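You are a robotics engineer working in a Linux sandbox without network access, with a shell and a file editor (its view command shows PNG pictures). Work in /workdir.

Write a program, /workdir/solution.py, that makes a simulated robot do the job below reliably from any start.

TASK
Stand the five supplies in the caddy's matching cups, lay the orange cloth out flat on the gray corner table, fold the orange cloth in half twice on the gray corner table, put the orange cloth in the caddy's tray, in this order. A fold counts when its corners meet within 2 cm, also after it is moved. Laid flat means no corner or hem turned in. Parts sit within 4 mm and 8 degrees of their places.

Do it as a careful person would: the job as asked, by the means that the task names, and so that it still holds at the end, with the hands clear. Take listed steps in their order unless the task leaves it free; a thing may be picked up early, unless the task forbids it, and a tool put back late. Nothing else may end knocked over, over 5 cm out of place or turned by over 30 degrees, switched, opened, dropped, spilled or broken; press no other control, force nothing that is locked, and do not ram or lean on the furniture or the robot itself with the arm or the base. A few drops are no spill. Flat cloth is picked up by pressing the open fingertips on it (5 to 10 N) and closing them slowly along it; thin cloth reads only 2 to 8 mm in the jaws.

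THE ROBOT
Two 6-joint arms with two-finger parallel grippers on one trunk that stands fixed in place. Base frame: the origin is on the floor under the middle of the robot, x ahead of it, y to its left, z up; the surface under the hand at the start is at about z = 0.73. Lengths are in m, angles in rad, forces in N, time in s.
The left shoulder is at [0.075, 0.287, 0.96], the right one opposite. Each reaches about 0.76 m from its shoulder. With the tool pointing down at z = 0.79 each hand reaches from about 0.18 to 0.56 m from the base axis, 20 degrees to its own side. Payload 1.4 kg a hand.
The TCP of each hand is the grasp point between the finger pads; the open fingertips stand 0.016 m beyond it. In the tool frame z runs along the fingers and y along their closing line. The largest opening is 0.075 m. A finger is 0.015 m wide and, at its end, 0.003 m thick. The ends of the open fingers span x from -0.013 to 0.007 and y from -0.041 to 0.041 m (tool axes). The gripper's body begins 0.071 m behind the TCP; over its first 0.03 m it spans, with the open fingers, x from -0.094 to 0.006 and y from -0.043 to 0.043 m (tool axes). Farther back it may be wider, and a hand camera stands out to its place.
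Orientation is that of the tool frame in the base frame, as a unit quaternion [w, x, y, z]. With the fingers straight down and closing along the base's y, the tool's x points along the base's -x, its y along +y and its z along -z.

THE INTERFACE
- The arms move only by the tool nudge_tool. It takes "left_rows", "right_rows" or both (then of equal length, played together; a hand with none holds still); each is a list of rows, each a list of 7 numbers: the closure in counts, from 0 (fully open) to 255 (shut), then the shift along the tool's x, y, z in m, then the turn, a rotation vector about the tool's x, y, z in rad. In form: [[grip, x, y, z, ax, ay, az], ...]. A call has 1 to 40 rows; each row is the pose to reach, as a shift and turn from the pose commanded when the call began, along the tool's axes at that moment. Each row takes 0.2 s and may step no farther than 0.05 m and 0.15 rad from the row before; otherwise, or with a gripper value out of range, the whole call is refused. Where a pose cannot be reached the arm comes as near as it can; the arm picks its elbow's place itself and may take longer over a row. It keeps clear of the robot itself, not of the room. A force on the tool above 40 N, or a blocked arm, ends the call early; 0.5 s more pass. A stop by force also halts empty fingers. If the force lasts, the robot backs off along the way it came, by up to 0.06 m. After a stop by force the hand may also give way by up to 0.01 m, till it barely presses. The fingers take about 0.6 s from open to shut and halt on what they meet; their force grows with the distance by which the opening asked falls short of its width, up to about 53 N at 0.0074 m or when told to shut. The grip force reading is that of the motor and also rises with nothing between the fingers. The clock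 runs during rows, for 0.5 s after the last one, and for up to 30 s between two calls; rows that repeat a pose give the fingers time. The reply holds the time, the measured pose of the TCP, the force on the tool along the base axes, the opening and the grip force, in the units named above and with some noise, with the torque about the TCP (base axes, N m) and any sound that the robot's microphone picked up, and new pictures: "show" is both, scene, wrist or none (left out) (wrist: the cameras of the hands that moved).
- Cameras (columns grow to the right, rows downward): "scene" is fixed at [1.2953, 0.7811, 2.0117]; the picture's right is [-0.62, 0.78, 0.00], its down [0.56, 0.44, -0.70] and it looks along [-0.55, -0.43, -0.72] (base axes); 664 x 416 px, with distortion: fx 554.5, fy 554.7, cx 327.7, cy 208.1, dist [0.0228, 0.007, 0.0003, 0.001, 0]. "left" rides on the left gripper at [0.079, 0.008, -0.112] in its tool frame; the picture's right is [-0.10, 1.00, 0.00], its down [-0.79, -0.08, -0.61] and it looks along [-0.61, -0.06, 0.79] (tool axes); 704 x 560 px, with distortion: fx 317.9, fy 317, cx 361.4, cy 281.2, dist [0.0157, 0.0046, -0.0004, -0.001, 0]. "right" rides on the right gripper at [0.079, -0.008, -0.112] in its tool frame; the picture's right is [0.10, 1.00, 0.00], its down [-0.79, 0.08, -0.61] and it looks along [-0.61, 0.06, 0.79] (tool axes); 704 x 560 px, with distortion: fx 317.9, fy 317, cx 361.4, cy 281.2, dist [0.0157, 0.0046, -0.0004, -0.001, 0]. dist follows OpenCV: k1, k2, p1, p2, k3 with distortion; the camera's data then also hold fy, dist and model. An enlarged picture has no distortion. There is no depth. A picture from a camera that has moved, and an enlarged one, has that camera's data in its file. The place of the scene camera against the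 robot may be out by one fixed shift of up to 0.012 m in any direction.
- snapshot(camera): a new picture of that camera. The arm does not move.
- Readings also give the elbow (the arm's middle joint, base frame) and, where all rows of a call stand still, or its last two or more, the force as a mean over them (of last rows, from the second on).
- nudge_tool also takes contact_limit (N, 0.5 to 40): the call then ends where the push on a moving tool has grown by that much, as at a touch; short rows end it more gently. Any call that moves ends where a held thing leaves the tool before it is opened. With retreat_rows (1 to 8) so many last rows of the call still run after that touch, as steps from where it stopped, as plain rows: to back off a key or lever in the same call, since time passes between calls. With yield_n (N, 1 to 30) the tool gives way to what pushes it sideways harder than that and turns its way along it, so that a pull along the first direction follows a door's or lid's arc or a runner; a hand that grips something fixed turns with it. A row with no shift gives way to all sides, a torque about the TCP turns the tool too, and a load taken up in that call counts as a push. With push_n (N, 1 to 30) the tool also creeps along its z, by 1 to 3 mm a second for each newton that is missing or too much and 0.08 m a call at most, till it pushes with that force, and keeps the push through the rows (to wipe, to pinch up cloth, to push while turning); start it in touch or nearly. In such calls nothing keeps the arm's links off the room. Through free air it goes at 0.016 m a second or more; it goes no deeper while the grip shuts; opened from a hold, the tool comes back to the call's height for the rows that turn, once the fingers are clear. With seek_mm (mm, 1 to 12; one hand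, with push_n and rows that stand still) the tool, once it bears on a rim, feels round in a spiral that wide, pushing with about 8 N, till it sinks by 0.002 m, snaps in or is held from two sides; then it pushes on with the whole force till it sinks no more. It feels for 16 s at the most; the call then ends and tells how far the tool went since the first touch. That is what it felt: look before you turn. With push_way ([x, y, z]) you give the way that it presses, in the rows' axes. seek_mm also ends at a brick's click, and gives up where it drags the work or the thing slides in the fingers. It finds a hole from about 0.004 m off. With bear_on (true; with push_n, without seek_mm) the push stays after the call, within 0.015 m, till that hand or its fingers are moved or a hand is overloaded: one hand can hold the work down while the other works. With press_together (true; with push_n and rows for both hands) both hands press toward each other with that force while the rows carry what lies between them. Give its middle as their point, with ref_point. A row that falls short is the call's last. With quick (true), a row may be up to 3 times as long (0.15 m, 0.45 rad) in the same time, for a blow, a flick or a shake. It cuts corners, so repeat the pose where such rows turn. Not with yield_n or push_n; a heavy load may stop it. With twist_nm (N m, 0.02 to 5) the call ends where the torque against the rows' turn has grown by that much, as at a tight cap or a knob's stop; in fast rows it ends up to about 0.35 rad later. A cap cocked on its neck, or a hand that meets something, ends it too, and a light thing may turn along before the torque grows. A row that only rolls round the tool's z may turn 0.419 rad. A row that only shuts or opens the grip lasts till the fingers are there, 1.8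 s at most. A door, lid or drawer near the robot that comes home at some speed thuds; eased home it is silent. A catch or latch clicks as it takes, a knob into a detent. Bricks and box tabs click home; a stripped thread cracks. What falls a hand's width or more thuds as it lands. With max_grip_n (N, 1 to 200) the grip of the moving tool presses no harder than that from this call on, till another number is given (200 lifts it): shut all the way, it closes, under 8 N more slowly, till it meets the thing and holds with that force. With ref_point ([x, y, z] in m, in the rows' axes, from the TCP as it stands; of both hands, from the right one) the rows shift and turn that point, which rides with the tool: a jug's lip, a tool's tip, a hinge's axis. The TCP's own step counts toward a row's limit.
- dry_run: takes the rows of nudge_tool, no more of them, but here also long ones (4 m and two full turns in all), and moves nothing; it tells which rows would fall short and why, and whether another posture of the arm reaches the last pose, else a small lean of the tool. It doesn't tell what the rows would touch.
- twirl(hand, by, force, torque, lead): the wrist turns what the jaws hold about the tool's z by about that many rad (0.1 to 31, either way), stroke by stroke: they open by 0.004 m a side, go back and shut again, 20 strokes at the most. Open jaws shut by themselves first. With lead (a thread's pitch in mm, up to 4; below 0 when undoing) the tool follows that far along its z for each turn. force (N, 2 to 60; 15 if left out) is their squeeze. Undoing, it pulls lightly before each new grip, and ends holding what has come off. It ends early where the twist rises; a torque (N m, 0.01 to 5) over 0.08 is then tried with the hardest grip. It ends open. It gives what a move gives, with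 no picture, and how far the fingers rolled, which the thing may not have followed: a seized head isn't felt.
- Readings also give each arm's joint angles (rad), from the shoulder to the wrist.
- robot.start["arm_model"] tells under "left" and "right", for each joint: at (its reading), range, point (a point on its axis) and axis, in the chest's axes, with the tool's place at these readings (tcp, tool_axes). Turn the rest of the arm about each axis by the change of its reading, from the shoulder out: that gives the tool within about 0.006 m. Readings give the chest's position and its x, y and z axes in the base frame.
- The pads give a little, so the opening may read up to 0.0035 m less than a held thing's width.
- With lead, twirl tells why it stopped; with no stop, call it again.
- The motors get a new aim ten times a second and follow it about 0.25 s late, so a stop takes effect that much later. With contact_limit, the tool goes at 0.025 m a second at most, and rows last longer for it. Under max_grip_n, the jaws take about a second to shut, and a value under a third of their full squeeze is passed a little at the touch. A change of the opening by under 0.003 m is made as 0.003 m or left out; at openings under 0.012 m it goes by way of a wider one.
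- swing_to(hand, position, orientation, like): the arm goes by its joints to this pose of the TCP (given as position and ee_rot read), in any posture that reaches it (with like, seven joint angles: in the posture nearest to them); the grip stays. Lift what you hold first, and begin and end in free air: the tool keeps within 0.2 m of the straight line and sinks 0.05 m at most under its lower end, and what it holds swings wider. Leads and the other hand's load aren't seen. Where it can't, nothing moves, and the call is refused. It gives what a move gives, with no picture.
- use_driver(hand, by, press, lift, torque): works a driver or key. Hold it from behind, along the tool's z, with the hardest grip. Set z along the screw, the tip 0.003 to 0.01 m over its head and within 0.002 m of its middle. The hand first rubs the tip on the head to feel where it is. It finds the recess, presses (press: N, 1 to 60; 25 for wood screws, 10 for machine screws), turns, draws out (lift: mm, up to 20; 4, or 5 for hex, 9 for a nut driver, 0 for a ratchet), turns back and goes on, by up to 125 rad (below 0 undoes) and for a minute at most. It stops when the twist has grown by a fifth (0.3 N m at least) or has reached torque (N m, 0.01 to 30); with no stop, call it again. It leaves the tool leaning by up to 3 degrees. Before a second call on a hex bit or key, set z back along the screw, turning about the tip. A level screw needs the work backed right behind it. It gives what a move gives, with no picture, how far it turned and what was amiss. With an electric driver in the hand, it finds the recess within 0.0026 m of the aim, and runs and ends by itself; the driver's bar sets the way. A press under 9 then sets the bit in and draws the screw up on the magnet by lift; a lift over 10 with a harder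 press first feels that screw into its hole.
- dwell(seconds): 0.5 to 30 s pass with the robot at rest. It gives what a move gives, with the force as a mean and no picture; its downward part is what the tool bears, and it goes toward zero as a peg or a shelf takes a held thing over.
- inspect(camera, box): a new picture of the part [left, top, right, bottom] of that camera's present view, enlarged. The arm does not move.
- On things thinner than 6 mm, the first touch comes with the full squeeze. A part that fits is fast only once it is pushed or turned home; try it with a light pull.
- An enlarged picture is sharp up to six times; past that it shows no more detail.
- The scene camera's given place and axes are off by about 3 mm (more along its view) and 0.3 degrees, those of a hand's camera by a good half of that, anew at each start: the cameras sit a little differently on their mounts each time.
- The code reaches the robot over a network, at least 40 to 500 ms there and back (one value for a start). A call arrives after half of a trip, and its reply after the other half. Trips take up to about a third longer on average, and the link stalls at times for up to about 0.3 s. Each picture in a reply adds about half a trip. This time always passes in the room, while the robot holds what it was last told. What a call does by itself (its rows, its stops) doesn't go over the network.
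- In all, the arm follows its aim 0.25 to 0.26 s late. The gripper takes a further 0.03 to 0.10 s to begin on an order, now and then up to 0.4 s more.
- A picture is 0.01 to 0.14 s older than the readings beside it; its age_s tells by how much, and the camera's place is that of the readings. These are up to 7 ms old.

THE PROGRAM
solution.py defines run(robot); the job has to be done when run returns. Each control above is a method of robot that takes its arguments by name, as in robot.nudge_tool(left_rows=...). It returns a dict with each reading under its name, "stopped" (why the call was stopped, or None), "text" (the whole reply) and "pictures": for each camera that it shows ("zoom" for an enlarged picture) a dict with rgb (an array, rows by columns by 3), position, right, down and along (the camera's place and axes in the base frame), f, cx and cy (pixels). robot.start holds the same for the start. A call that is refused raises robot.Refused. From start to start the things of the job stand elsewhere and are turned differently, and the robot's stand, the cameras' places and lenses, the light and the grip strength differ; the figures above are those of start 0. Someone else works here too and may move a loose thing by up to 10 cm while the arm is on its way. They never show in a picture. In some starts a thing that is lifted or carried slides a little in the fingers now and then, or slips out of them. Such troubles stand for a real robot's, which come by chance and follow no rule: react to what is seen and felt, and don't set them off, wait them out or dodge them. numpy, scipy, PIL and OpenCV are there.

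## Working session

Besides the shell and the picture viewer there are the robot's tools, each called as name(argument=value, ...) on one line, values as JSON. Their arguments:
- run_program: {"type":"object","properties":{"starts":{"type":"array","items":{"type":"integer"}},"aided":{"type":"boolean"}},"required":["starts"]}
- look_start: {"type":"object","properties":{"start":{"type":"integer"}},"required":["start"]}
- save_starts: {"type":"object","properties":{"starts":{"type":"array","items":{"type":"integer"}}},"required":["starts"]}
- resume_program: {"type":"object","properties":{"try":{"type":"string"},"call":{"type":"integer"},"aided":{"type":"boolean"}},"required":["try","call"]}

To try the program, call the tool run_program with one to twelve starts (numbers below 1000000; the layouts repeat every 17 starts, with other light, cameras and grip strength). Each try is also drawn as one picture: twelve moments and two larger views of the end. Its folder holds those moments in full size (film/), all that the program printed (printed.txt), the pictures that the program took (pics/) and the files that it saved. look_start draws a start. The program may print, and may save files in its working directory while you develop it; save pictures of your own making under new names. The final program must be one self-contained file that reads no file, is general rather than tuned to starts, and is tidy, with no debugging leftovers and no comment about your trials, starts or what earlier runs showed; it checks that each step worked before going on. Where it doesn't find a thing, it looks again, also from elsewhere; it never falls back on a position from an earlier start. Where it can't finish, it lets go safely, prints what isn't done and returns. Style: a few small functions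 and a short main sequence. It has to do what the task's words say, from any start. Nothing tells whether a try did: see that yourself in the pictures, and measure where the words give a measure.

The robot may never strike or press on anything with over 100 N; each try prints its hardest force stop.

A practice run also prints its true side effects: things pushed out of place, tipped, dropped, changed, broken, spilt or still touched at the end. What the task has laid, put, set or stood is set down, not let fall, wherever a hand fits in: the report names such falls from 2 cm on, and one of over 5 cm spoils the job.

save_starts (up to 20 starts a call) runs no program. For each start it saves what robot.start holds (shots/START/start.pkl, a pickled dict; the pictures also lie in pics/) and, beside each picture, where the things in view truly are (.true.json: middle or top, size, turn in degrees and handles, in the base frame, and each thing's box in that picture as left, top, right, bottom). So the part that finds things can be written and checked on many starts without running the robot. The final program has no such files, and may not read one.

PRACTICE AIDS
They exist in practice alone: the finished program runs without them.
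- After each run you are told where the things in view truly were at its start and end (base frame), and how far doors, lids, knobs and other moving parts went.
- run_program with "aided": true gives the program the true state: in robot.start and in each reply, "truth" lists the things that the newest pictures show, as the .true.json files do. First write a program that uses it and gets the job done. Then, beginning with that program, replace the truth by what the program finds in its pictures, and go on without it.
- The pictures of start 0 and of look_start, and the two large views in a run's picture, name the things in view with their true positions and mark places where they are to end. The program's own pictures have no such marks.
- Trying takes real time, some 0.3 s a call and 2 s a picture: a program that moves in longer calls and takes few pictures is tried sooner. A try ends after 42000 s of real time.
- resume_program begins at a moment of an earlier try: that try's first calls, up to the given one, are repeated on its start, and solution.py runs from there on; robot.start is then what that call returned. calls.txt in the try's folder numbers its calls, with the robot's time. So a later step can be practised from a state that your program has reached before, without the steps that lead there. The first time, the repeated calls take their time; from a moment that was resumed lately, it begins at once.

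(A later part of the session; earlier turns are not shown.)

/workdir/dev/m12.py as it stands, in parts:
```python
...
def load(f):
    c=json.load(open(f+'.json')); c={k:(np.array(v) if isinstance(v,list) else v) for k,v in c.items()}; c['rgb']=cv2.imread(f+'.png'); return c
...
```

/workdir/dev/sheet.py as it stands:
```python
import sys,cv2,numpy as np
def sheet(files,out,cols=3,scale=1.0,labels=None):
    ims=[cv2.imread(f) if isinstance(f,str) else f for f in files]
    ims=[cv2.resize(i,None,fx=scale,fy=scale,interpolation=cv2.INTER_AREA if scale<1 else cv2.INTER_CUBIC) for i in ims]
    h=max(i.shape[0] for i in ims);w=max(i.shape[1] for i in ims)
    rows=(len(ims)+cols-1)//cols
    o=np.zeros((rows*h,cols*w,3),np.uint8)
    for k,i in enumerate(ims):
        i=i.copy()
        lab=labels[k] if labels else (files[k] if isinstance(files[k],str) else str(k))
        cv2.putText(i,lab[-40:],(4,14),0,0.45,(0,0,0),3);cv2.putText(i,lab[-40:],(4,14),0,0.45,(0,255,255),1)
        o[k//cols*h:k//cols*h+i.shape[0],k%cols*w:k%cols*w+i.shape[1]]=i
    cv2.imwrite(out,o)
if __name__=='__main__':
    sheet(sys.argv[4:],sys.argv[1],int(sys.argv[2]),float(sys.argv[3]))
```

View /workdir/dev/s1.png

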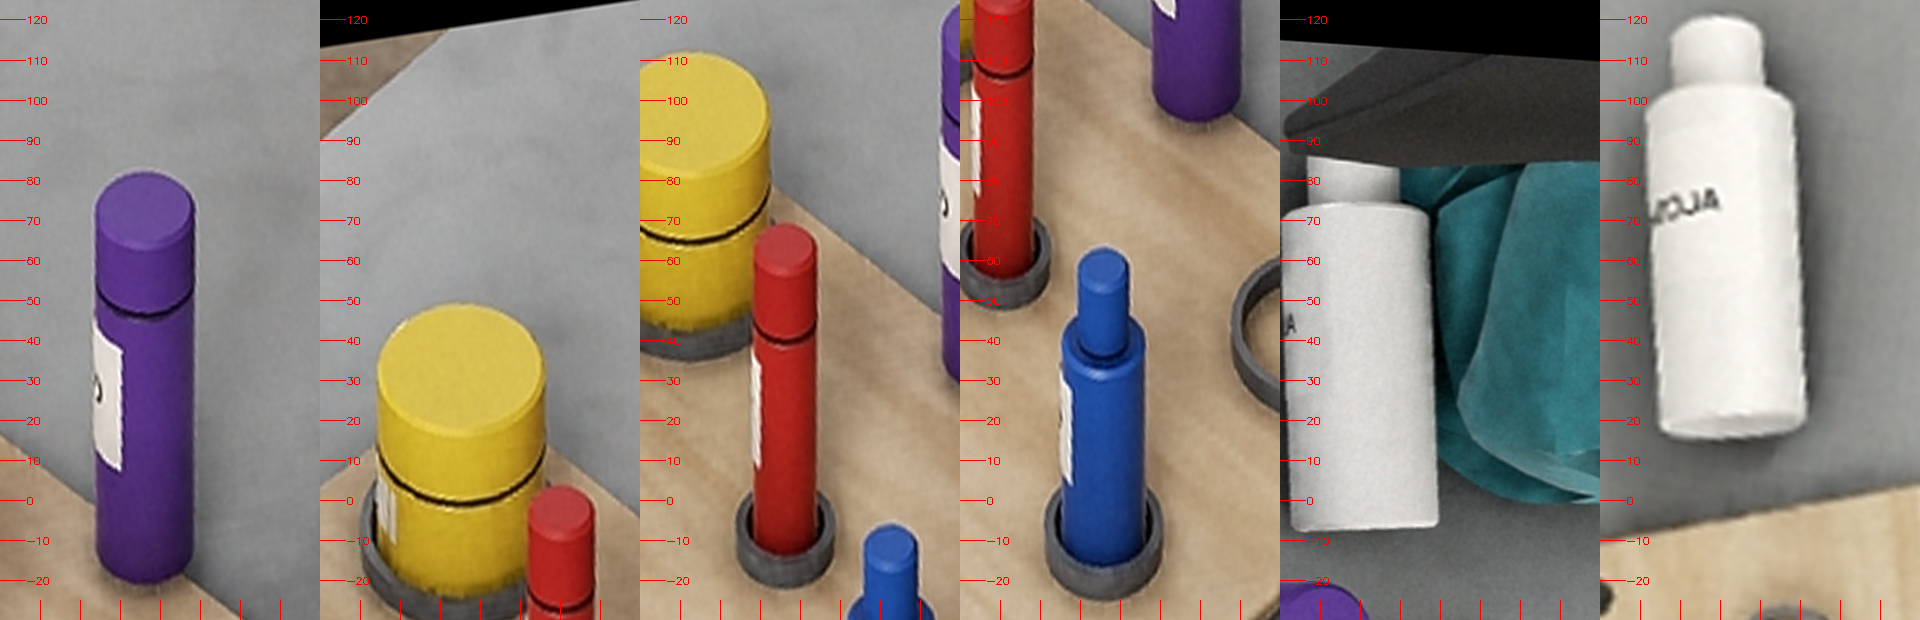

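```bash
cd /workdir; ls; ls dev runs; wc -l dev/*.py
```

```text
dev
pics
runs
shots
solution.py
start0
dev:
cal.pkl
core.py
exp1.py
exp2.py
exp3.py
fit3.pkl
free3.pkl
lib0.py
m1.py
m10.py
m11.py
m12.py
m2.py
m3.py
m4.py
m5.py
m6.py
m7.py
m8.py
m9.py
ortho.py
s1.png
s2.png
sheet.py

runs:
002_start0
003_start0
004_start7
005_start1
005_start11
005_start2
005_start5
   53 dev/core.py
   29 dev/exp1.py
   28 dev/exp2.py
   44 dev/exp3.py
   75 dev/lib0.py
   16 dev/m1.py
   58 dev/m10.py
    9 dev/m11.py
   17 dev/m12.py
   84 dev/m2.py
   38 dev/m3.py
   36 dev/m4.py
   15 dev/m5.py
    7 dev/m6.py
   11 dev/m7.py
   15 dev/m8.py
   55 dev/m9.py
   22 dev/ortho.py
   15 dev/sheet.py
  627 total
```

```bash
cd /workdir; cat dev/lib0.py; cat dev/core.py
```

```text
import numpy as np, cv2, pickle, time
from scipy.spatial.transform import Rotation as Rot
DOWN=np.diag([-1.,1,-1])
def rv(v): return Rot.from_rotvec(v).as_matrix()
def logr(R): return Rot.from_matrix(R).as_rotvec()
def tool(yaw=0,pitch=0,roll=0): return rv([0,0,yaw])@DOWN@rv([0,-pitch,0])@rv([roll,0,0])
def quat(q): return Rot.from_quat(list(q[1:])+[q[0]]).as_matrix()
J=[0,1,3,4,5,6]
class Arm:
    def __init__(s,robot,side,st=None):
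        s.robot,s.side=robot,side
        st=st or robot.start
        m=st['arm_model'][side]
        s.at=np.array(m['at'])[J]; s.lim=np.array(m['range'])[J]
        c=np.array(st['chest position'])
        s.pt=np.array(m['point'])[J]+c; s.ax=np.array(m['axis'])[J]; s.ax/=np.linalg.norm(s.ax,axis=1)[:,None]
        s.tcp=np.array(m['tcp'])+c; s.R0=Rot.from_matrix(np.array(m['tool_axes']).T).as_matrix()
        s.grip=0; s.read(st)
    def read(s,r):
        s.r=r; s.p=np.array(r[s.side+'_position']); s.R=quat(r[s.side+'_ee_rot']); s.q=np.array(r[s.side+'_joint angles'])[J]
        return r
    def fk(s,q,jac=False):
        R=np.eye(3);t=np.zeros(3);A=[];P=[]
        for a,p,d in zip(s.ax,s.pt,q-s.at):
            A.append(R@a);P.append(R@p+t)
            Q=cv2.Rodrigues(a*d)[0]; t=t+R@(p-Q@p); R=R@Q
        p=R@s.tcp+t
        if jac:
            A=np.array(A);P=np.array(P)
            return p,R@s.R0,np.hstack([np.cross(A,p-P),A]).T,A,P
        return p,R@s.R0
    def ik(s,p,R,q=None,margin=0.05):
        q=(s.q if q is None else q).copy()
        for _ in range(60):
            p1,R1,Jm,_,_=s.fk(q,True)
            e=np.r_[p-p1,logr(R@R1.T)]
            if abs(e).max()<1e-4: return q
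            d=np.linalg.solve(Jm.T@Jm+1e-4*np.eye(6),Jm.T@e)
            q=np.clip(q+d*min(1,0.4/abs(d).max()),s.lim[:,0]+margin,s.lim[:,1]-margin)
        return None
    def rows(s,p,R,step=0.04,turn=0.12,p0=None,R0=None,n=None):
        p0=s.p if p0 is None else p0; R0=s.R if R0 is None else R0
        d=R0.T@(np.array(p)-p0); w=logr(R0.T@R)
        n=n or max(1,int(np.ceil(max(np.linalg.norm(d)/step,np.linalg.norm(w)/turn))))
        return [[s.grip,*(d*k/n),*(w*k/n)] for k in range(1,n+1)]
    def go(s,p,R,step=0.04,hold=0,**kw):
        rows=s.rows(p,R,step); rows+=rows[-1:]*hold
        return s.read(s.robot.nudge_tool(**{s.side+'_rows':[[float(x) for x in r] for r in rows]},**kw))
def proj(p,P):
    d=np.asarray(P,float)-p['position']; z=d@p['along']
    return np.stack([p['f']*(d@p['right'])/z+p['cx'],p['f']*(d@p['down'])/z+p['cy']],-1)
SCENE={}
def zoom(robot,c,rad,name,cam='scene'):
    if 's' not in SCENE: SCENE['s']=robot.start['pictures']['scene'] if 'scene' in robot.start.get('pictures',{}) else robot.snapshot(camera='scene')['pictures']['scene']
    p=SCENE['s']; u=proj(p,c); w=rad*p['f']/((np.array(c)-p['position'])@p['along'])
    box=[max(0,u[0]-w*1.3),max(0,u[1]-w*.82),min(663,u[0]+w*1.3),min(415,u[1]+w*.82)]
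    r=robot.inspect(camera='scene',box=[int(b) for b in box]); z=r['pictures']['zoom']
    SCENE['n']=SCENE.get('n',0)+1
    cv2.imwrite('z%02d_%s.png'%(SCENE['n'],name),z['rgb'][...,::-1]); return r
def truth(r,name): return next((t for t in r.get('truth',[]) if t['name']==name),None)
def corners(r): return np.array(truth(r,'orange cloth')['own_corners'])
def fl(rows): return [[float(x) for x in r] for r in rows]
def path(a,poses,step=0.03):
    rows=[];p0,R0=a.p,a.R
    pp,RR=p0,R0
    for p,R in poses:
        p=np.array(p,float);w=logr(RR.T@R);n=max(1,int(np.ceil(max(np.linalg.norm(p-pp)/step,np.linalg.norm(w)/.12))))
        for k in range(1,n+1):
            rows.append([a.grip,*(R0.T@(pp+(p-pp)*k/n-p0)),*logr(R0.T@RR@rv(w*k/n))])
        pp,RR=p,R
    return fl(rows)
def do(a,rows,**kw): return a.read(a.robot.nudge_tool(**{a.side+'_rows':fl(rows)},**kw))
def G(w): return float(np.clip(255*(1-w/.075),0,255))
def say(a,tag):
    r=a.r; print(tag,'t',r['t'],a.side[0],a.p,'F',r[a.side+'_wrist_force'],'w',r[a.side+'_width'],r[a.side+'_finger_force'],r['stopped'],{k:v for k,v in r.items() if not k.startswith(('left','right','chest')) and k not in('t','text','truth','pictures','stopped')})
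import numpy as np
import cv2
from scipy.ndimage import gaussian_filter1d, map_coordinates
from scipy.spatial.transform import Rotation

TABLE = 0.73
UP = np.array([0., 0., 1.])
HUES = dict(red=(2, 14), orange=(26, 11), yellow=(52, 12), green=(125, 38), teal=(186, 17), blue=(218, 16), purple=(266, 24))
CUPX = dict(blue=(.0915, .0105), red=(.057, .008), yellow=(.012, .021), purple=(-.0375, .0125), white=(-.084, .018))

def turn(vector):
    return Rotation.from_rotvec(vector).as_matrix()
def turn_of(matrix):
    return Rotation.from_matrix(matrix).as_rotvec()
def unit(v):
    return v / (np.linalg.norm(v, axis=-1, keepdims=True) + 1e-12)

def finger(width):
    return np.array([[x, width / 2 + y, z] for x, y, z in [(.004, 0, .017), (.004, .004, .017), (-.013, .004, .017), (-.013, 0, .017),(.007,0,0),
        (.007, 0, -.06), (.007, .036, -.056), (-.05, 0, -.03), (-.05, .017, -.03),(.007,.036,-.07)]])

class View:
    def __init__(self, picture, p, R, width):
        self.K = np.array([[picture['f'], 0, picture['cx'] - .5], [0, picture.get('fy', picture['f']), picture['cy'] - .5], [0, 0, 1]])
        self.rgb = picture['rgb']
        if 'dist' in picture:
            self.rgb = cv2.undistort(self.rgb, self.K, np.array(picture['dist']))
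        self.mount = R.T @ (picture['position'] - p), R.T @ Rotation.from_matrix(np.array([picture[k] for k in ('right', 'down', 'along')]).T).as_matrix()
        self.p, self.R = p, R
        self.free = np.ones(self.rgb.shape[:2], np.uint8)
        body = [[x, y, z] for x in (-.09, .009) for y in (-.045 - width/2*.9, .045 + width/2*.9) for z in (-.056, -.15)]
        for part in finger(width), finger(width) * [1, -1, 1], np.array(body):
            cv2.fillConvexPoly(self.free, cv2.convexHull(self.pixel(part).round().astype(np.int32)), 0)
        self.free = cv2.erode(self.free, np.ones((5, 5), np.uint8), borderValue=0)
        self.maps = {}
    def pixel(self, local):
        d = (local - self.mount[0]) @ self.mount[1] @ self.K.T
        return d[..., :2] / np.maximum(d[..., 2:], .01)
    def project(self, points):
        return self.pixel((points - self.p) @ self.R)
    @property
    def eye(self):
        return self.p + self.R @ self.mount[0]
    def colour(self, name):
        if name not in self.maps:
            h, s, v = cv2.split(cv2.cvtColor(cv2.GaussianBlur(self.rgb, (0, 0), .7).astype(np.float32) / 255, cv2.COLOR_RGB2HSV))
            if name == 'white':
                m = np.clip((v - .5) / .3, 0, 1) * np.clip((.3 - s) / .1, 0, 1)
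            else:
                hue, spread = HUES[name]
                m = np.exp(-(((h - hue + 180) % 360 - 180) / spread) ** 4) * np.clip((s - .15) / .2, 0, 1) * np.clip(v / .08 - .5, 0, 1)
            self.maps[name] = m * self.free
        return self.maps[name]
```

```bash
cd /workdir; cat dev/m9.py; cat dev/m10.py; cat dev/exp3.py
```

```text
from core import *
import pickle,glob,time
from lib0 import quat,Arm
from scipy.optimize import least_squares
def outline(eye):
    P=[];T=[];K=[]
    X,Y,M=.107,.135,.065
    c=[(-X,-Y),(X,-Y),(X,M),(X,Y),(-X,Y),(-X,M),(-X,-Y)]
    for a,b,h in zip(c,c[1:],(.024,.024,.004,.004,.004,.024)):
        a,b=np.array([*a,0]),np.array([*b,0]); t=unit(b-a)
        z=0 if (eye-a)@np.cross(t,UP)>0 else h
        for s in np.arange(.015,np.linalg.norm(b-a)-.01,.008): P.append(a+s*t+z*UP);T.append(t);K.append('green')
    for k,(x,r) in CUPX.items():
        for a in np.arange(20)*np.pi/10:
            d=np.array([np.cos(a),np.sin(a),0]);P.append([x,.102,.024]+d*(r+.0034));T.append(np.cross(UP,d));K.append(k)
    return np.array(P),np.array(T),np.array(K)
CH=dict(green=(-.5,1,-.5),blue=(0,-.7,1),red=(1,-1,0),yellow=(1,0,-.3),purple=(.5,-.7,.7),white=(.5,0,.5))
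def moved(v,P,x):
    x=np.atleast_2d(x); D=np.einsum('nji,npj->npi',turn(x[:,3:]),P[None]-v.p-x[:,None,:3]); return v.pixel(D@v.R)
def fit(v,W,o):
    P0,T,K=outline(W.T@(v.eye-o)); g=K=='green'; P=P0@W.T+o; T=T@W.T
    N=np.cross(T[g],UP); Q=np.r_[P[~g],P[g]-N*.006,P[g]+N*.006]
    KK=np.r_[K[~g],K[g],K[g]]; wt=np.r_[np.where(K[~g]=='white',.3,1),np.ones(g.sum())*.5,-np.ones(g.sum())*.5]
    rng=np.random.default_rng(0); mu=np.zeros(6); C=np.diag([.005]*3+[.05]*3)**2
    for b in(6,5,4,3,2,2,1.5,1.5):
        X=rng.multivariate_normal(mu,C,800); uv=moved(v,Q,X); sc=np.zeros(len(X))
        for k in CH: sc+=map_coordinates(cv2.GaussianBlur(v.colour(k),(0,0),b),[uv[:,KK==k,1],uv[:,KK==k,0]],order=0)@wt[KK==k]
        top=X[np.argsort(-sc)[:30]]; mu=top.mean(0); C=np.cov(top.T)*1.5+np.diag([.001]*3+[.002]*3)**2
    x=mu; I=v.rgb.astype(np.float32)
    for w in(6,4,3,2.5):
        uv=moved(v,P,x)[0]; t=unit(moved(v,P+T*1e-4,x)[0]-uv); n=np.c_[-t[:,1],t[:,0]]
        d=np.arange(-w-4,w+4.01,.125); S=(uv[:,None]+n[:,None]*d[None,:,None]).astype(np.float32)
        val=sum(cv2.remap(I,S+(t*a).astype(np.float32)[:,None],None,cv2.INTER_CUBIC) for a in(-1,0,1))/3
        val=np.einsum('psc,pc->ps',val,np.array([CH[k] for k in K]))
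        sc=np.where(g[:,None],-gaussian_filter1d(val,7,order=1)*8,-gaussian_filter1d(val,10,order=2)*64)[:,32:-32]
        i=sc.argmax(1); ok=(sc.max(1)>3)&(i>0)&(i<sc.shape[1]-1)&(cv2.remap(v.free,S,None,0).min(1)>0)
        tg=uv+n*d[32:-32][i][:,None]
        f=lambda x:((moved(v,P[ok],x)[0]-tg[ok])*n[ok]).sum(1)
        x=least_squares(lambda x:np.r_[f(x),x[:3]/.03,x[3:]/.15],x,loss='cauchy',f_scale=max(.4,w/8),x_scale=.01).x
    e=f(x); good=abs(e)<1.5
    return x,dict(P=P0[ok][good],tg=tg[ok][good],n=n[ok][good],K=K[ok][good],e=e[good])
if __name__=='__main__':
  out={}
  for f in['../runs/003_start0/log.pkl']+sorted(glob.glob('../runs/005*/log.pkl')):
    log=pickle.load(open(f,'rb')); t=[t for t in log[0]['truth'] if t['name']=='green caddy'][0]
    W=turn([0,0,np.radians(t['yaw'])]);o=np.array([*t['centre'][:2],.73]); E=[]; qp={}
    for r in log:
        s=r.get('side')
        if not s or r.get('tag','caddy')!='caddy': continue
        v=View(r['pictures'][s],np.array(r[s+'_position']),quat(r[s+'_ee_rot']),r[s+'_width']); x,ob=fit(v,W,o)
        q=np.array(r[s+'_joint angles'])[[0,1,3,4,5,6]]; q0=r.get('q0',qp.get(s,q)); qp[s]=q
        v.rgb=v.free=v.maps=None; E.append((s,v,q,np.sign(q-q0),x,ob))
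    out[f]=({k:v for k,v in log[0].items() if k!='pictures'},W,o,E)
    for s in('right','left'): print(f,s,[len(e[5]['e']) for e in E if e[0]==s],np.round(np.median([e[4] for e in E if e[0]==s],axis=0)*1e3),'%.2f'%np.concatenate([e[5]['e'] for e in E if e[0]==s]).std())
  pickle.dump(out,open('cal.pkl','wb'))
from core import *
import pickle,sys
from lib0 import Arm
from m9 import moved
np.set_printoptions(suppress=True,linewidth=220,precision=1)
D=pickle.load(open('cal.pkl','rb'))
def skew(v): return np.cross(np.eye(3),v)
CI={k:i for i,k in enumerate(CUPX)}
def pts(ob,m):
    P=ob['P'].copy();K=ob['K']
    for k,i in CI.items():
        s=K==k; d=P[s,:2]-[CUPX[k][0],.102]; P[s,:2]+=unit(d)*m[7]+[m[i],m[5]]; P[s,2]+=m[6]
    g=K=='green'
    P0=ob['P'];near=g&(P0[:,1]<-.134);far=g&(P0[:,1]>.134);side=g&~near&~far&(P0[:,1]<.065);ps=g&~near&~far&~side;lo=P0[:,2]<.001
    for i,s in enumerate((near,far,side,ps)):
        ax=1 if i<2 else 0
        for j,t in enumerate((s&lo,s&~lo)):
            P[t,2]+=m[11+i*4+j*2]; P[t,ax]+=np.sign(P0[t,ax])*m[12+i*4+j*2]
    return P
NM=28
views=[]
for di,(f,(st,W,o,E)) in enumerate(D.items()):
    for s,v,q,dq,x,ob in E:
        A=Arm(None,s,st); p,R,Jm,ax,pt=A.fk(q,True)
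        def r(x,m): return ((moved(v,pts(ob,m)@W.T+o,x)[0]-ob['tg'])*ob['n']).sum(1)+(ob['K']=='green')*m[10]*1e3
        e=r(x,np.zeros(NM)); w=1/np.sqrt(1+(e/.5)**2)/.3
        Jx=np.array([(r(x+d*1e-6,np.zeros(NM))-e)/1e-6 for d in np.eye(6)]).T; Jmm=np.array([(r(x,d*1e-6)-e)/1e-6 for d in np.eye(NM)]).T
        mass=[(0.5*(pt[1]+pt[2]),1.4,2),(.5*(pt[2]+pt[3]),1.0,3),(pt[4],.45,4),(pt[5],.4,5),(p+R@[-.03,0,-.09],.7,6)]
        tau=np.array([sum(ax[j]@np.cross(cc-pt[j],[0,0,-9.81*mm]) for cc,mm,k in mass if k>j) for j in range(6)])
        rig=lambda c,Q=np.eye(3):np.block([[Q,-skew(p-c)@Q],[np.zeros((3,3)),Q]])
        T=dict(off=Jm,sag=Jm*tau,lash=Jm*dq,base=rig(pt[0]),mount=rig(v.eye,R),tool=rig(p,R),caddy=rig(o)[:,[0,1,5]],gain=Jm*(q-[0,.2,1.6,1.1,1.57,0]),sin=np.c_[Jm*np.sin(q),Jm*np.cos(q)],
          link=np.vstack([np.array([pt[2]-pt[1],pt[3]-pt[2],p-pt[3]]).T,np.zeros((3,3))]),wrot=rig(p)[:,3:],wpos=rig(p)[:,:3])
        views.append(dict(d=di,s=s,x=x,e=e*w,Jx=Jx*w[:,None],Jm=Jmm*w[:,None],T=T,q=q,p=p,R=R))
SG=dict(off=.05,sag=.03,lash=.01,base=.02,mount=np.r_[[.001]*3,[.002]*3],tool=.03,caddy=np.array([.0004,.0004,.005]),gain=.03,sin=.02,link=.005,wrot=.05,wpos=.01)
def solve(use,shared=(),show=(),noise=(.0004,.001)):
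    idx={};n=NM;sg=[.002]*NM
    def sl(v,k):
        nonlocal n
        key=(k,) if k in shared else (k,v['d']) if k=='caddy' else (k,v['d'],v['s'])
        if key not in idx: m=v['T'][k].shape[1]; idx[key]=slice(n,n+m);n+=m;sg.extend(np.broadcast_to(SG[k],m))
        return idx[key]
    for v in views:
        for k in use: sl(v,k)
    H=np.diag(1/np.array(sg)**2);b=np.zeros(n);N=np.diag([noise[0]]*3+[noise[1]]*3)**2;keep=[];ld=0;c0=0
    for v in views:
        A=np.zeros((6,n))
        for k in use: A[:,sl(v,k)]=v['T'][k]
        Jf=v['Jx']@A; Jf[:,:NM]=v['Jm']; r=v['e']-v['Jx']@v['x']
        Wt=np.linalg.inv(np.eye(len(r))+v['Jx']@N@v['Jx'].T); H+=Jf.T@Wt@Jf;b-=Jf.T@Wt@r;keep.append((Jf,r,A,Wt)); c0+=r@Wt@r; ld-=np.linalg.slogdet(Wt)[1]
    x=np.linalg.solve(H,b); ev=c0-b@x+ld+np.linalg.slogdet(H)[1]+2*np.log(sg).sum()
    print(use,shared,noise,'px %.3f'%(np.concatenate([Jf@x+r for Jf,r,_,_ in keep]).std()*.3),'evidence %.0f'%ev,'model',x[:11]*1e3,'\n  near,far,side,ps (lo z,out; hi z,out)',x[11:27].reshape(4,4).ravel()*1e3)
    for key,s in sorted(idx.items(),key=lambda a:a[0][0]):
        if key[0] in show: print('   ',key,x[s]*1e3)
    return x,keep
if __name__=='__main__':
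  B=['caddy','mount','off']
  solve(B);solve(B+['lash']);solve(B+['lash','sag'],('sag',));solve(B+['lash','sag']);
  for k in('base','tool','gain','sin','link','wrot','wpos'): solve(B+['lash','sag',k],('sag',))
import os
def wxyz(R): q=Rot.from_matrix(R).as_quat(); return [float(x) for x in (q[3],*q[:3])]
def swing(a,p,R): return a.read(a.robot.swing_to(hand=a.side,position=[float(x) for x in p],orientation=wxyz(R)))
def slim(r): return {k:v for k,v in r.items() if k not in('text',)}
def run(robot):
    s=int(os.getcwd().split('start')[-1]); t0=time.time()
    T={t['name']:t for t in robot.start['truth']}
    c=np.array(T['green caddy']['centre'])
    L,Rt=Arm(robot,'left'),Arm(robot,'right')
    log=[slim(robot.start)]; rng=np.random.default_rng(s)
    L.grip=Rt.grip=240
    def view(a,p,R,tag):
        q0=a.q; r=a.go(p,R,hold=1,show='wrist'); r['side']=a.side; r['tag']=tag; r['q0']=q0; log.append(slim(r))
    view(L,[0.30,0.3,1.02],DOWN,'cloth')
    view(Rt,[0.27,-0.52,1.0],DOWN,'survey'); view(Rt,[0.40,-0.33,0.98],tool(-1.4),'survey'); view(Rt,[0.30,-0.62,0.98],tool(0.9),'survey')
    for a,n in((Rt,10),(L,8)):
        k=0
        while k<n:
            R=tool(rng.uniform(-1.8,1.8),rng.uniform(-0.3,0.7),rng.uniform(-.2,.2))
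            p=np.array([rng.uniform(0.25,0.6),rng.uniform(-0.5,0.4),rng.uniform(0.84,0.98)])
            if (a is L and p[1]<-0.1): continue
            cam=p+R@[0.079,0,-0.112]
            if cam[0]<0.19 or (p[1]<c[1]-0.05 and p[2]<0.92): continue
            d=R.T@(c+[.04,0,0]-cam); al=np.array([-.61,0,.79]);dn=np.array([-.79,0,-.61])
            u,v=d[1]/(d@al),d@dn/(d@al)
            if d@al<0.1 or abs(u)>0.7 or not -0.55<v<-0.1: continue
            q=a.q;ok=True
            for t in np.linspace(0,1,8)[1:]:
                pp=a.p+t*(p-a.p)
                q=a.ik(pp,a.R@rv(t*logr(a.R.T@R)),q,0.1)
                if q is None or (pp[1]<c[1]-.12 and pp[2]<.92): ok=False;break
            if not ok: continue
            k+=1; view(a,p,R,'caddy')
        if a is Rt:
            if s in(1,2):
                p=np.array([.47,-.15,.86]);R=tool(.6); a.go(p+[0,0,.1],R); print(swing(a,p,R)['text'][:300]); qc=a.ik(p,R); fr=[(qc,slim(a.r))]
                for d in [1]*3+[-1]*8+[1]*8+[-2]*3+[3,-3,3,-3]:
                    q1=qc+d*.004*np.array([1,1,1,1.5,1.5,1.5]); p1,R1=a.fk(q1); p0,R0=a.fk(qc)
                    do(a,a.rows(p1,R1,p0=p0,R0=R0)); qc=q1; fr.append((qc,slim(a.r)))
                a.read(robot.dwell(seconds=2)); fr.append((qc,slim(a.r)))
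                pickle.dump(fr,open('fr.pkl','wb'))
            a.go([a.p[0],a.p[1],1.0],a.R); a.go([0.25,-0.45,1.0],DOWN)
            L.go([.35,.3,.97],tool(-1.2))
    pickle.dump(log,open('log.pkl','wb')); print('real',time.time()-t0)
```

View /workdir/start0/pics/000_scene.png

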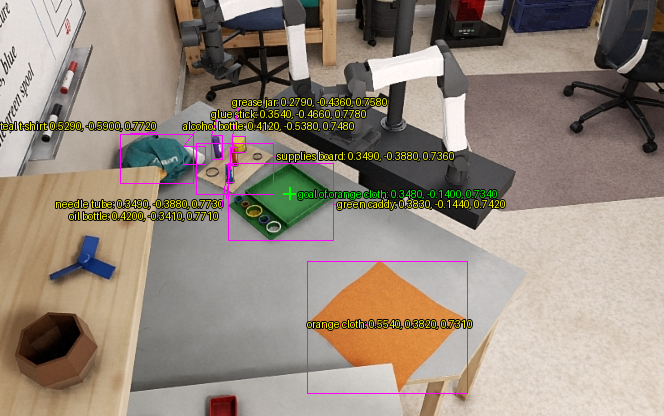

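View /workdir/start0/pics/000_right.png

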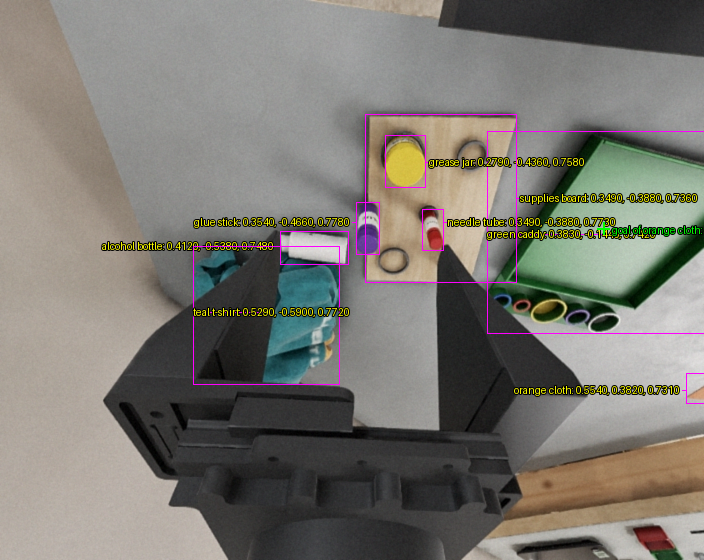

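```bash
cd /workdir; cat dev/exp2.py; cat dev/exp1.py; python3 - <<'E'
import pickle,numpy as np,json,glob
for s in range(17):
    fs=glob.glob(f'shots/{s}/pics/*.true.json')
    T={}
    for f in fs:
        d=json.load(open(f))
        for t in (d if isinstance(d,list) else d.get('things',d)):
            T[t['name']]=t
    c=T['orange cloth']; k=T['green caddy']; tb=[v for n,v in T.items() if 'table' in n][0]
    print(s,'cloth',c['centre'][:2],c.get('yaw'),'caddy',k['centre'][:2],k['yaw'],'T',tb.get('top'))
print(c); print(k); print(list(T))
E
```

```text
def run(robot):
    L,Rt=Arm(robot,'left'),Arm(robot,'right')
    log=[]
    L.go([0.35,0.25,0.95],DOWN)
    for k,R in enumerate([tool(0),tool(1.45),tool(0,0.9)]):
        L.go([0.42,0.2,0.92],R,hold=2); r=zoom(robot,L.p-L.R[:,2]*.08,.16,'grip'); log.append((L.r,r))
    Rt.go([0.40,-0.12,0.98],tool(1.57,0.9),hold=2)
    for R in [tool(0),tool(-1.5)]:
        L.go([0.40,0.2,0.90],R,hold=2); r=robot.snapshot(camera='right'); log.append((L.r,r))
    Rt.go([0.25,-0.4,1.0],DOWN)
    pickle.dump(log,open('log.pkl','wb'))
    C=corners(robot.start); print(C)
    a=(C[0]+C[1])/2; b=(C[2]+C[3])/2; u=(b-a)/np.linalg.norm(b-a); u[2]=0
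    yaw=np.arctan2(u[1],u[0]); R=tool(yaw+np.pi/2)
    g=a+u*0.015; L.grip=G(.04)
    L.go([g[0],g[1],.80],R); L.go([g[0],g[1],.765],R,hold=1); say(L,'hover')
    L.go([g[0],g[1],.735],R,step=.004,contact_limit=4); say(L,'touch')
    do(L,[[L.grip,0,0,0,0,0,0]]*4,push_n=7); say(L,'press')
    zoom(robot,g,.1,'press')
    do(L,[[x,0,0,0,0,0,0] for x in np.linspace(L.grip,255,10)]+[[255,0,0,0,0,0,0]]*2,push_n=7,show='wrist'); L.grip=255; say(L,'shut')
    zoom(robot,g,.1,'shut')
    z0=L.p[2]; g=L.p.copy(); mid=(a+b)/2; D=0.27
    def arc(t): return np.r_[(g+u*D*(1-np.cos(t))/2)[:2],z0+.005+.11*np.sin(t)]
    for lo,hi in((0,.8),(.8,1.6),(1.6,2.4),(2.4,3.1)):
        do(L,path(L,[(arc(t),R) for t in np.linspace(lo,hi,6)[1:]],.02),show='wrist' if lo==0 else 'none'); say(L,'arc')
        print(corners(zoom(robot,mid,.25,'arc')).tolist())
    L.grip=G(.04); do(L,[[L.grip,0,0,0,0,0,0]]*2); L.go(L.p+[0,0,.1],R); L.go([.25,.3,.95],DOWN,show='wrist')
    print(corners(zoom(robot,mid,.25,'end')).tolist())
def run(robot):
    T={t['name']:t for t in robot.start['truth']}
    c=np.array(T['green caddy']['centre'])
    L,Rt=Arm(robot,'left'),Arm(robot,'right')
    log=[robot.start]
    rng=np.random.default_rng(1)
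    L.go([0.3,0.4,1.0],DOWN); Rt.go([0.25,-0.45,1.0],DOWN)
    for a,n in((Rt,26),(L,16)):
        k=0
        while k<n:
            R=tool(rng.uniform(-1.6,1.6),rng.uniform(-0.7,0.5),rng.uniform(-.3,.3))
            p=np.array([rng.uniform(0.22,0.62),rng.uniform(-0.6,0.15),rng.uniform(0.88,1.05)])
            if a is L and p[1]<-0.2: continue
            cam=p+R@[0.079,0,-0.112]; 
            if cam[0]<0.17 or (p[1]<-0.45 and (p[2]<0.95 or p[0]>0.5)): continue
            d=R.T@(c-cam); al=np.array([-.61,0,.79]);dn=np.array([-.79,0,-.61])
            u,v=d[1]/(d@al),d@dn/(d@al)
            if d@al<0.1 or abs(u)>0.6 or not -0.6<v<-0.2: continue
            q=a.q;ok=True
            for t in np.linspace(0,1,8)[1:]:
                q=a.ik(a.p+t*(p-a.p),a.R@rv(t*logr(a.R.T@R)),q,0.1)
                if q is None: ok=False;break
            if not ok: continue
            k+=1
            r=a.go(p,R,hold=2,show='wrist'); r['want']=(p,R); r['side']=a.side; log.append(r)
            print(a.side,np.round((a.p-p)*1000,1),np.round(np.degrees(logr(a.R@R.T)),1),np.round((a.fk(a.q)[0]-a.p)*1000,1),r['stopped'],r[a.side+'_wrist_force'])
        a.go([0.25,-0.45,1.0],DOWN) if a is Rt else None
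    log.append(robot.inspect(camera='scene',box=[220,155,340,245]))
    pickle.dump(log,open('log.pkl','wb'))
0 cloth [0.554, 0.382] None caddy [0.383, -0.144] -97.0 T [0.456, -0.085, 0.73]
1 cloth [0.563, 0.342] None caddy [0.437, -0.204] -76.0 T [0.526, -0.156, 0.73]
2 cloth [0.479, 0.28] None caddy [0.367, -0.24] -72.0 T [0.456, -0.226, 0.73]
3 cloth [0.435, 0.264] None caddy [0.33, -0.234] -78.0 T [0.42, -0.191, 0.73]
4 cloth [0.574, 0.335] None caddy [0.433, -0.077] -71.0 T [0.491, -0.12, 0.73]
5 cloth [0.467, 0.307] None caddy [0.367, -0.172] -87.0 T [0.456, -0.156, 0.73]
6 cloth [0.576, 0.319] None caddy [0.414, -0.076] -111.0 T [0.491, -0.12, 0.73]
7 cloth [0.465, 0.316] None caddy [0.366, -0.118] -70.0 T [0.456, -0.156, 0.73]
8 cloth [0.526, 0.305] None caddy [0.349, -0.195] -96.0 T [0.42, -0.191, 0.73]
9 cloth [0.549, 0.335] None caddy [0.37, -0.129] -68.0 T [0.456, -0.156, 0.73]
10 cloth [0.47, 0.351] None caddy [0.381, -0.235] -94.0 T [0.456, -0.156, 0.73]
11 cloth [0.436, 0.296] None caddy [0.324, -0.187] -94.0 T [0.42, -0.191, 0.73]
12 cloth [0.534, 0.31] None caddy [0.464, -0.186] -77.0 T [0.526, -0.156, 0.73]
13 cloth [0.539, 0.247] None caddy [0.367, -0.285] -89.0 T [0.456, -0.226, 0.73]
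14 cloth [0.537, 0.281] None caddy [0.348, -0.216] -102.0 T [0.42, -0.191, 0.73]
15 cloth [0.515, 0.392] None caddy [0.416, -0.181] -91.0 T [0.491, -0.12, 0.73]
16 cloth [0.539, 0.402] None caddy [0.476, -0.137] -84.0 T [0.526, -0.085, 0.73]
{'name': 'orange cloth', 'centre': [0.539, 0.402, 0.731], 'corners': [[0.422, 0.223, 0.731], [0.718, 0.291, 0.731], [0.645, 0.584, 0.733], [0.35, 0.516, 0.731]], 'top_z': 0.733, 'own_corners': [[0.35, 0.516, 0.731], [0.422, 0.223, 0.731], [0.718, 0.291, 0.731], [0.645, 0.584, 0.733]], 'lies_open': 1.0, 'box': [479, 150, 724, 346]}
{'name': 'green caddy', 'centre': [0.476, -0.137, 0.742], 'size': [0.214, 0.27, 0.024], 'yaw': -84.0, 'tilt': 0, 'foot_top_z': [0.73, 0.754], 'box': [113, 198, 333, 351]}
['green caddy', 'alcohol bottle', 'glue stick', 'grease jar', 'needle tube', 'oil bottle', 'orange cloth', 'gray corner table', "caddy's tray", 'supplies board', 'teal t-shirt']
```

```bash
cd /workdir; ls runs/004_start7 runs/004_start7/pics; cat runs/004_start7/printed.txt; python3 dev/sheet.py dev/s1.png 3 0.8 runs/004_start7/z04* runs/004_start7/z05* runs/004_start7/z06* runs/004_start7/z07* runs/004_start7/z09* runs/004_start7/z10*; python3 - <<'E'
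import pickle,numpy as np
for s in range(17):
    st=pickle.load(open(f'/workdir/shots/{s}/start.pkl','rb'))
    import json,glob
    T={}
    for f in glob.glob(f'/workdir/shots/{s}/pics/*.true.json'):
        d=json.load(open(f))
        for t in (d if isinstance(d,list) else d.get('things',d)): T[t['name']]=t
    C=np.array(T['orange cloth']['own_corners'])[:,:2]
    print(s,C.round(2).tolist(),np.linalg.norm(C-[.06,-.3],axis=1).round(2),np.linalg.norm(C-[.06,.3],axis=1).round(2))
E
```

```text
runs/004_start7:
calls.txt
film
film.png
log.pkl
pics
printed.txt
solution.py
z01_grip.png
z02_grip.png
z03_grip.png
z04_press.png
z05_shut.png
z06_arc.png
z07_arc.png
z08_arc.png
z09_arc.png
z10_end.png

runs/004_start7/pics:
000_left.json
000_left.png
000_right.json
000_right.png
000_scene.json
000_scene.png
003_zoom.json
003_zoom.png
006_zoom.json
006_zoom.png
008_zoom.json
008_zoom.png
012_right.json
012_right.png
015_right.json
015_right.png
022_zoom.json
022_zoom.png
023_left.json
023_left.png
025_zoom.json
025_zoom.png
026_left.json
026_left.png
027_zoom.json
027_zoom.png
029_zoom.json
029_zoom.png
032_zoom.json
032_zoom.png
034_zoom.json
034_zoom.png
037_left.json
037_left.png
039_zoom.json
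039_zoom.png
[[0.301 0.465 0.731]
 [0.315 0.163 0.731]
 [0.619 0.172 0.731]
 [0.604 0.474 0.733]]
hover t 31.7 l [0.3273 0.3143 0.7695] F [0.3, -0.4, 2.5] w 0.04 0.1 None {}
touch t 33.9 l [0.3231 0.3136 0.7453] F [-0.6, -0.8, 1.2] w 0.04 0.1 stopped in row 8 (left hand): the force on the tool changed by as much as was asked; the commanded pose now lies on the row's line, as far along as the tool got {'stopped in row 8 (left hand)': "the force on the tool changed by as much as was asked; the commanded pose now lies on the row's line, as far along as the tool got"}
press t 35.3 l [0.3241 0.3141 0.7443] F [-2.2, -0.3, 9.4] w 0.0397 0.2 None {}
shut t 39.7 l [0.3339 0.3132 0.7444] F [-1.1, 0.2, 9.9] w 0.0008 50.0 None {}
arc t 41.6 l [0.3639 0.3136 0.8146] F [-3.5, 0.1, -0.7] w 0.0005 49.7 None {}
[[0.295, 0.415, 0.731], [0.302, 0.214, 0.731], [0.598, 0.168, 0.731], [0.589, 0.47, 0.733]]
arc t 44.3 l [0.474  0.319  0.8622] F [-7.1, -0.9, -1.3] w 0.0005 50.6 None {}
[[0.415, 0.333, 0.731], [0.396, 0.31, 0.731], [0.598, 0.168, 0.731], [0.589, 0.47, 0.733]]
arc t 46.8 l [0.57   0.3217 0.8255] F [-8.7, -1.7, -1.2] w 0.0005 50.4 None {}
[[0.472, 0.332, 0.732], [0.462, 0.317, 0.733], [0.598, 0.168, 0.731], [0.589, 0.47, 0.733]]
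arc t 48.0 l [0.5863 0.3215 0.803 ] F [-5.1, -0.1, -0.5] w 0.0005 50.5 None {}
[[0.471, 0.335, 0.732], [0.462, 0.317, 0.733], [0.598, 0.168, 0.731], [0.589, 0.47, 0.733]]
[[0.472, 0.336, 0.732], [0.462, 0.317, 0.732], [0.598, 0.168, 0.731], [0.589, 0.47, 0.733]]
0 [[0.41, 0.55], [0.39, 0.25], [0.69, 0.22], [0.71, 0.52]] [0.92 0.64 0.82 1.04] [0.43 0.33 0.63 0.68]
1 [[0.36, 0.44], [0.46, 0.16], [0.75, 0.25], [0.66, 0.53]] [0.8  0.61 0.88 1.02] [0.34 0.43 0.69 0.64]
2 [[0.32, 0.44], [0.32, 0.14], [0.63, 0.13], [0.63, 0.43]] [0.78 0.51 0.71 0.92] [0.3  0.31 0.59 0.58]
3 [[0.36, 0.47], [0.23, 0.2], [0.51, 0.07], [0.63, 0.34]] [0.83 0.52 0.58 0.86] [0.34 0.2  0.51 0.57]
4 [[0.42, 0.5], [0.41, 0.2], [0.71, 0.18], [0.73, 0.48]] [0.88 0.61 0.81 1.03] [0.42 0.37 0.67 0.69]
5 [[0.26, 0.39], [0.38, 0.11], [0.66, 0.22], [0.55, 0.5]] [0.72 0.52 0.8  0.94] [0.22 0.37 0.61 0.53]
6 [[0.45, 0.5], [0.4, 0.2], [0.69, 0.14], [0.75, 0.44]] [0.89 0.61 0.77 1.01] [0.44 0.35 0.65 0.7 ]
7 [[0.3, 0.46], [0.32, 0.16], [0.62, 0.17], [0.6, 0.47]] [0.8  0.53 0.73 0.95] [0.29 0.29 0.57 0.57]
8 [[0.39, 0.48], [0.35, 0.18], [0.66, 0.14], [0.66, 0.41]] [0.85 0.56 0.74 0.93] [0.38 0.32 0.62 0.61]
9 [[0.39, 0.48], [0.4, 0.18], [0.7, 0.19], [0.67, 0.48]] [0.85 0.59 0.81 0.99] [0.37 0.36 0.65 0.64]
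10 [[0.3, 0.49], [0.33, 0.19], [0.63, 0.22], [0.6, 0.52]] [0.83 0.56 0.77 0.98] [0.31 0.29 0.58 0.58]
11 [[0.29, 0.46], [0.27, 0.16], [0.57, 0.14], [0.59, 0.44]] [0.79 0.51 0.68 0.91] [0.28 0.25 0.54 0.55]
12 [[0.38, 0.47], [0.38, 0.17], [0.68, 0.16], [0.68, 0.46]] [0.83 0.56 0.77 0.98] [0.36 0.34 0.64 0.64]
13 [[0.4, 0.42], [0.36, 0.12], [0.66, 0.08], [0.7, 0.38]] [0.8  0.52 0.71 0.93] [0.37 0.35 0.64 0.65]
14 [[0.38, 0.43], [0.39, 0.13], [0.69, 0.14], [0.66, 0.42]] [0.8  0.54 0.77 0.94] [0.34 0.37 0.65 0.61]
15 [[0.35, 0.54], [0.37, 0.24], [0.67, 0.25], [0.65, 0.55]] [0.89 0.62 0.82 1.04] [0.38 0.31 0.61 0.64]
16 [[0.35, 0.52], [0.42, 0.22], [0.72, 0.29], [0.64, 0.58]] [0.87 0.64 0.88 1.06] [0.36 0.37 0.66 0.65]
```

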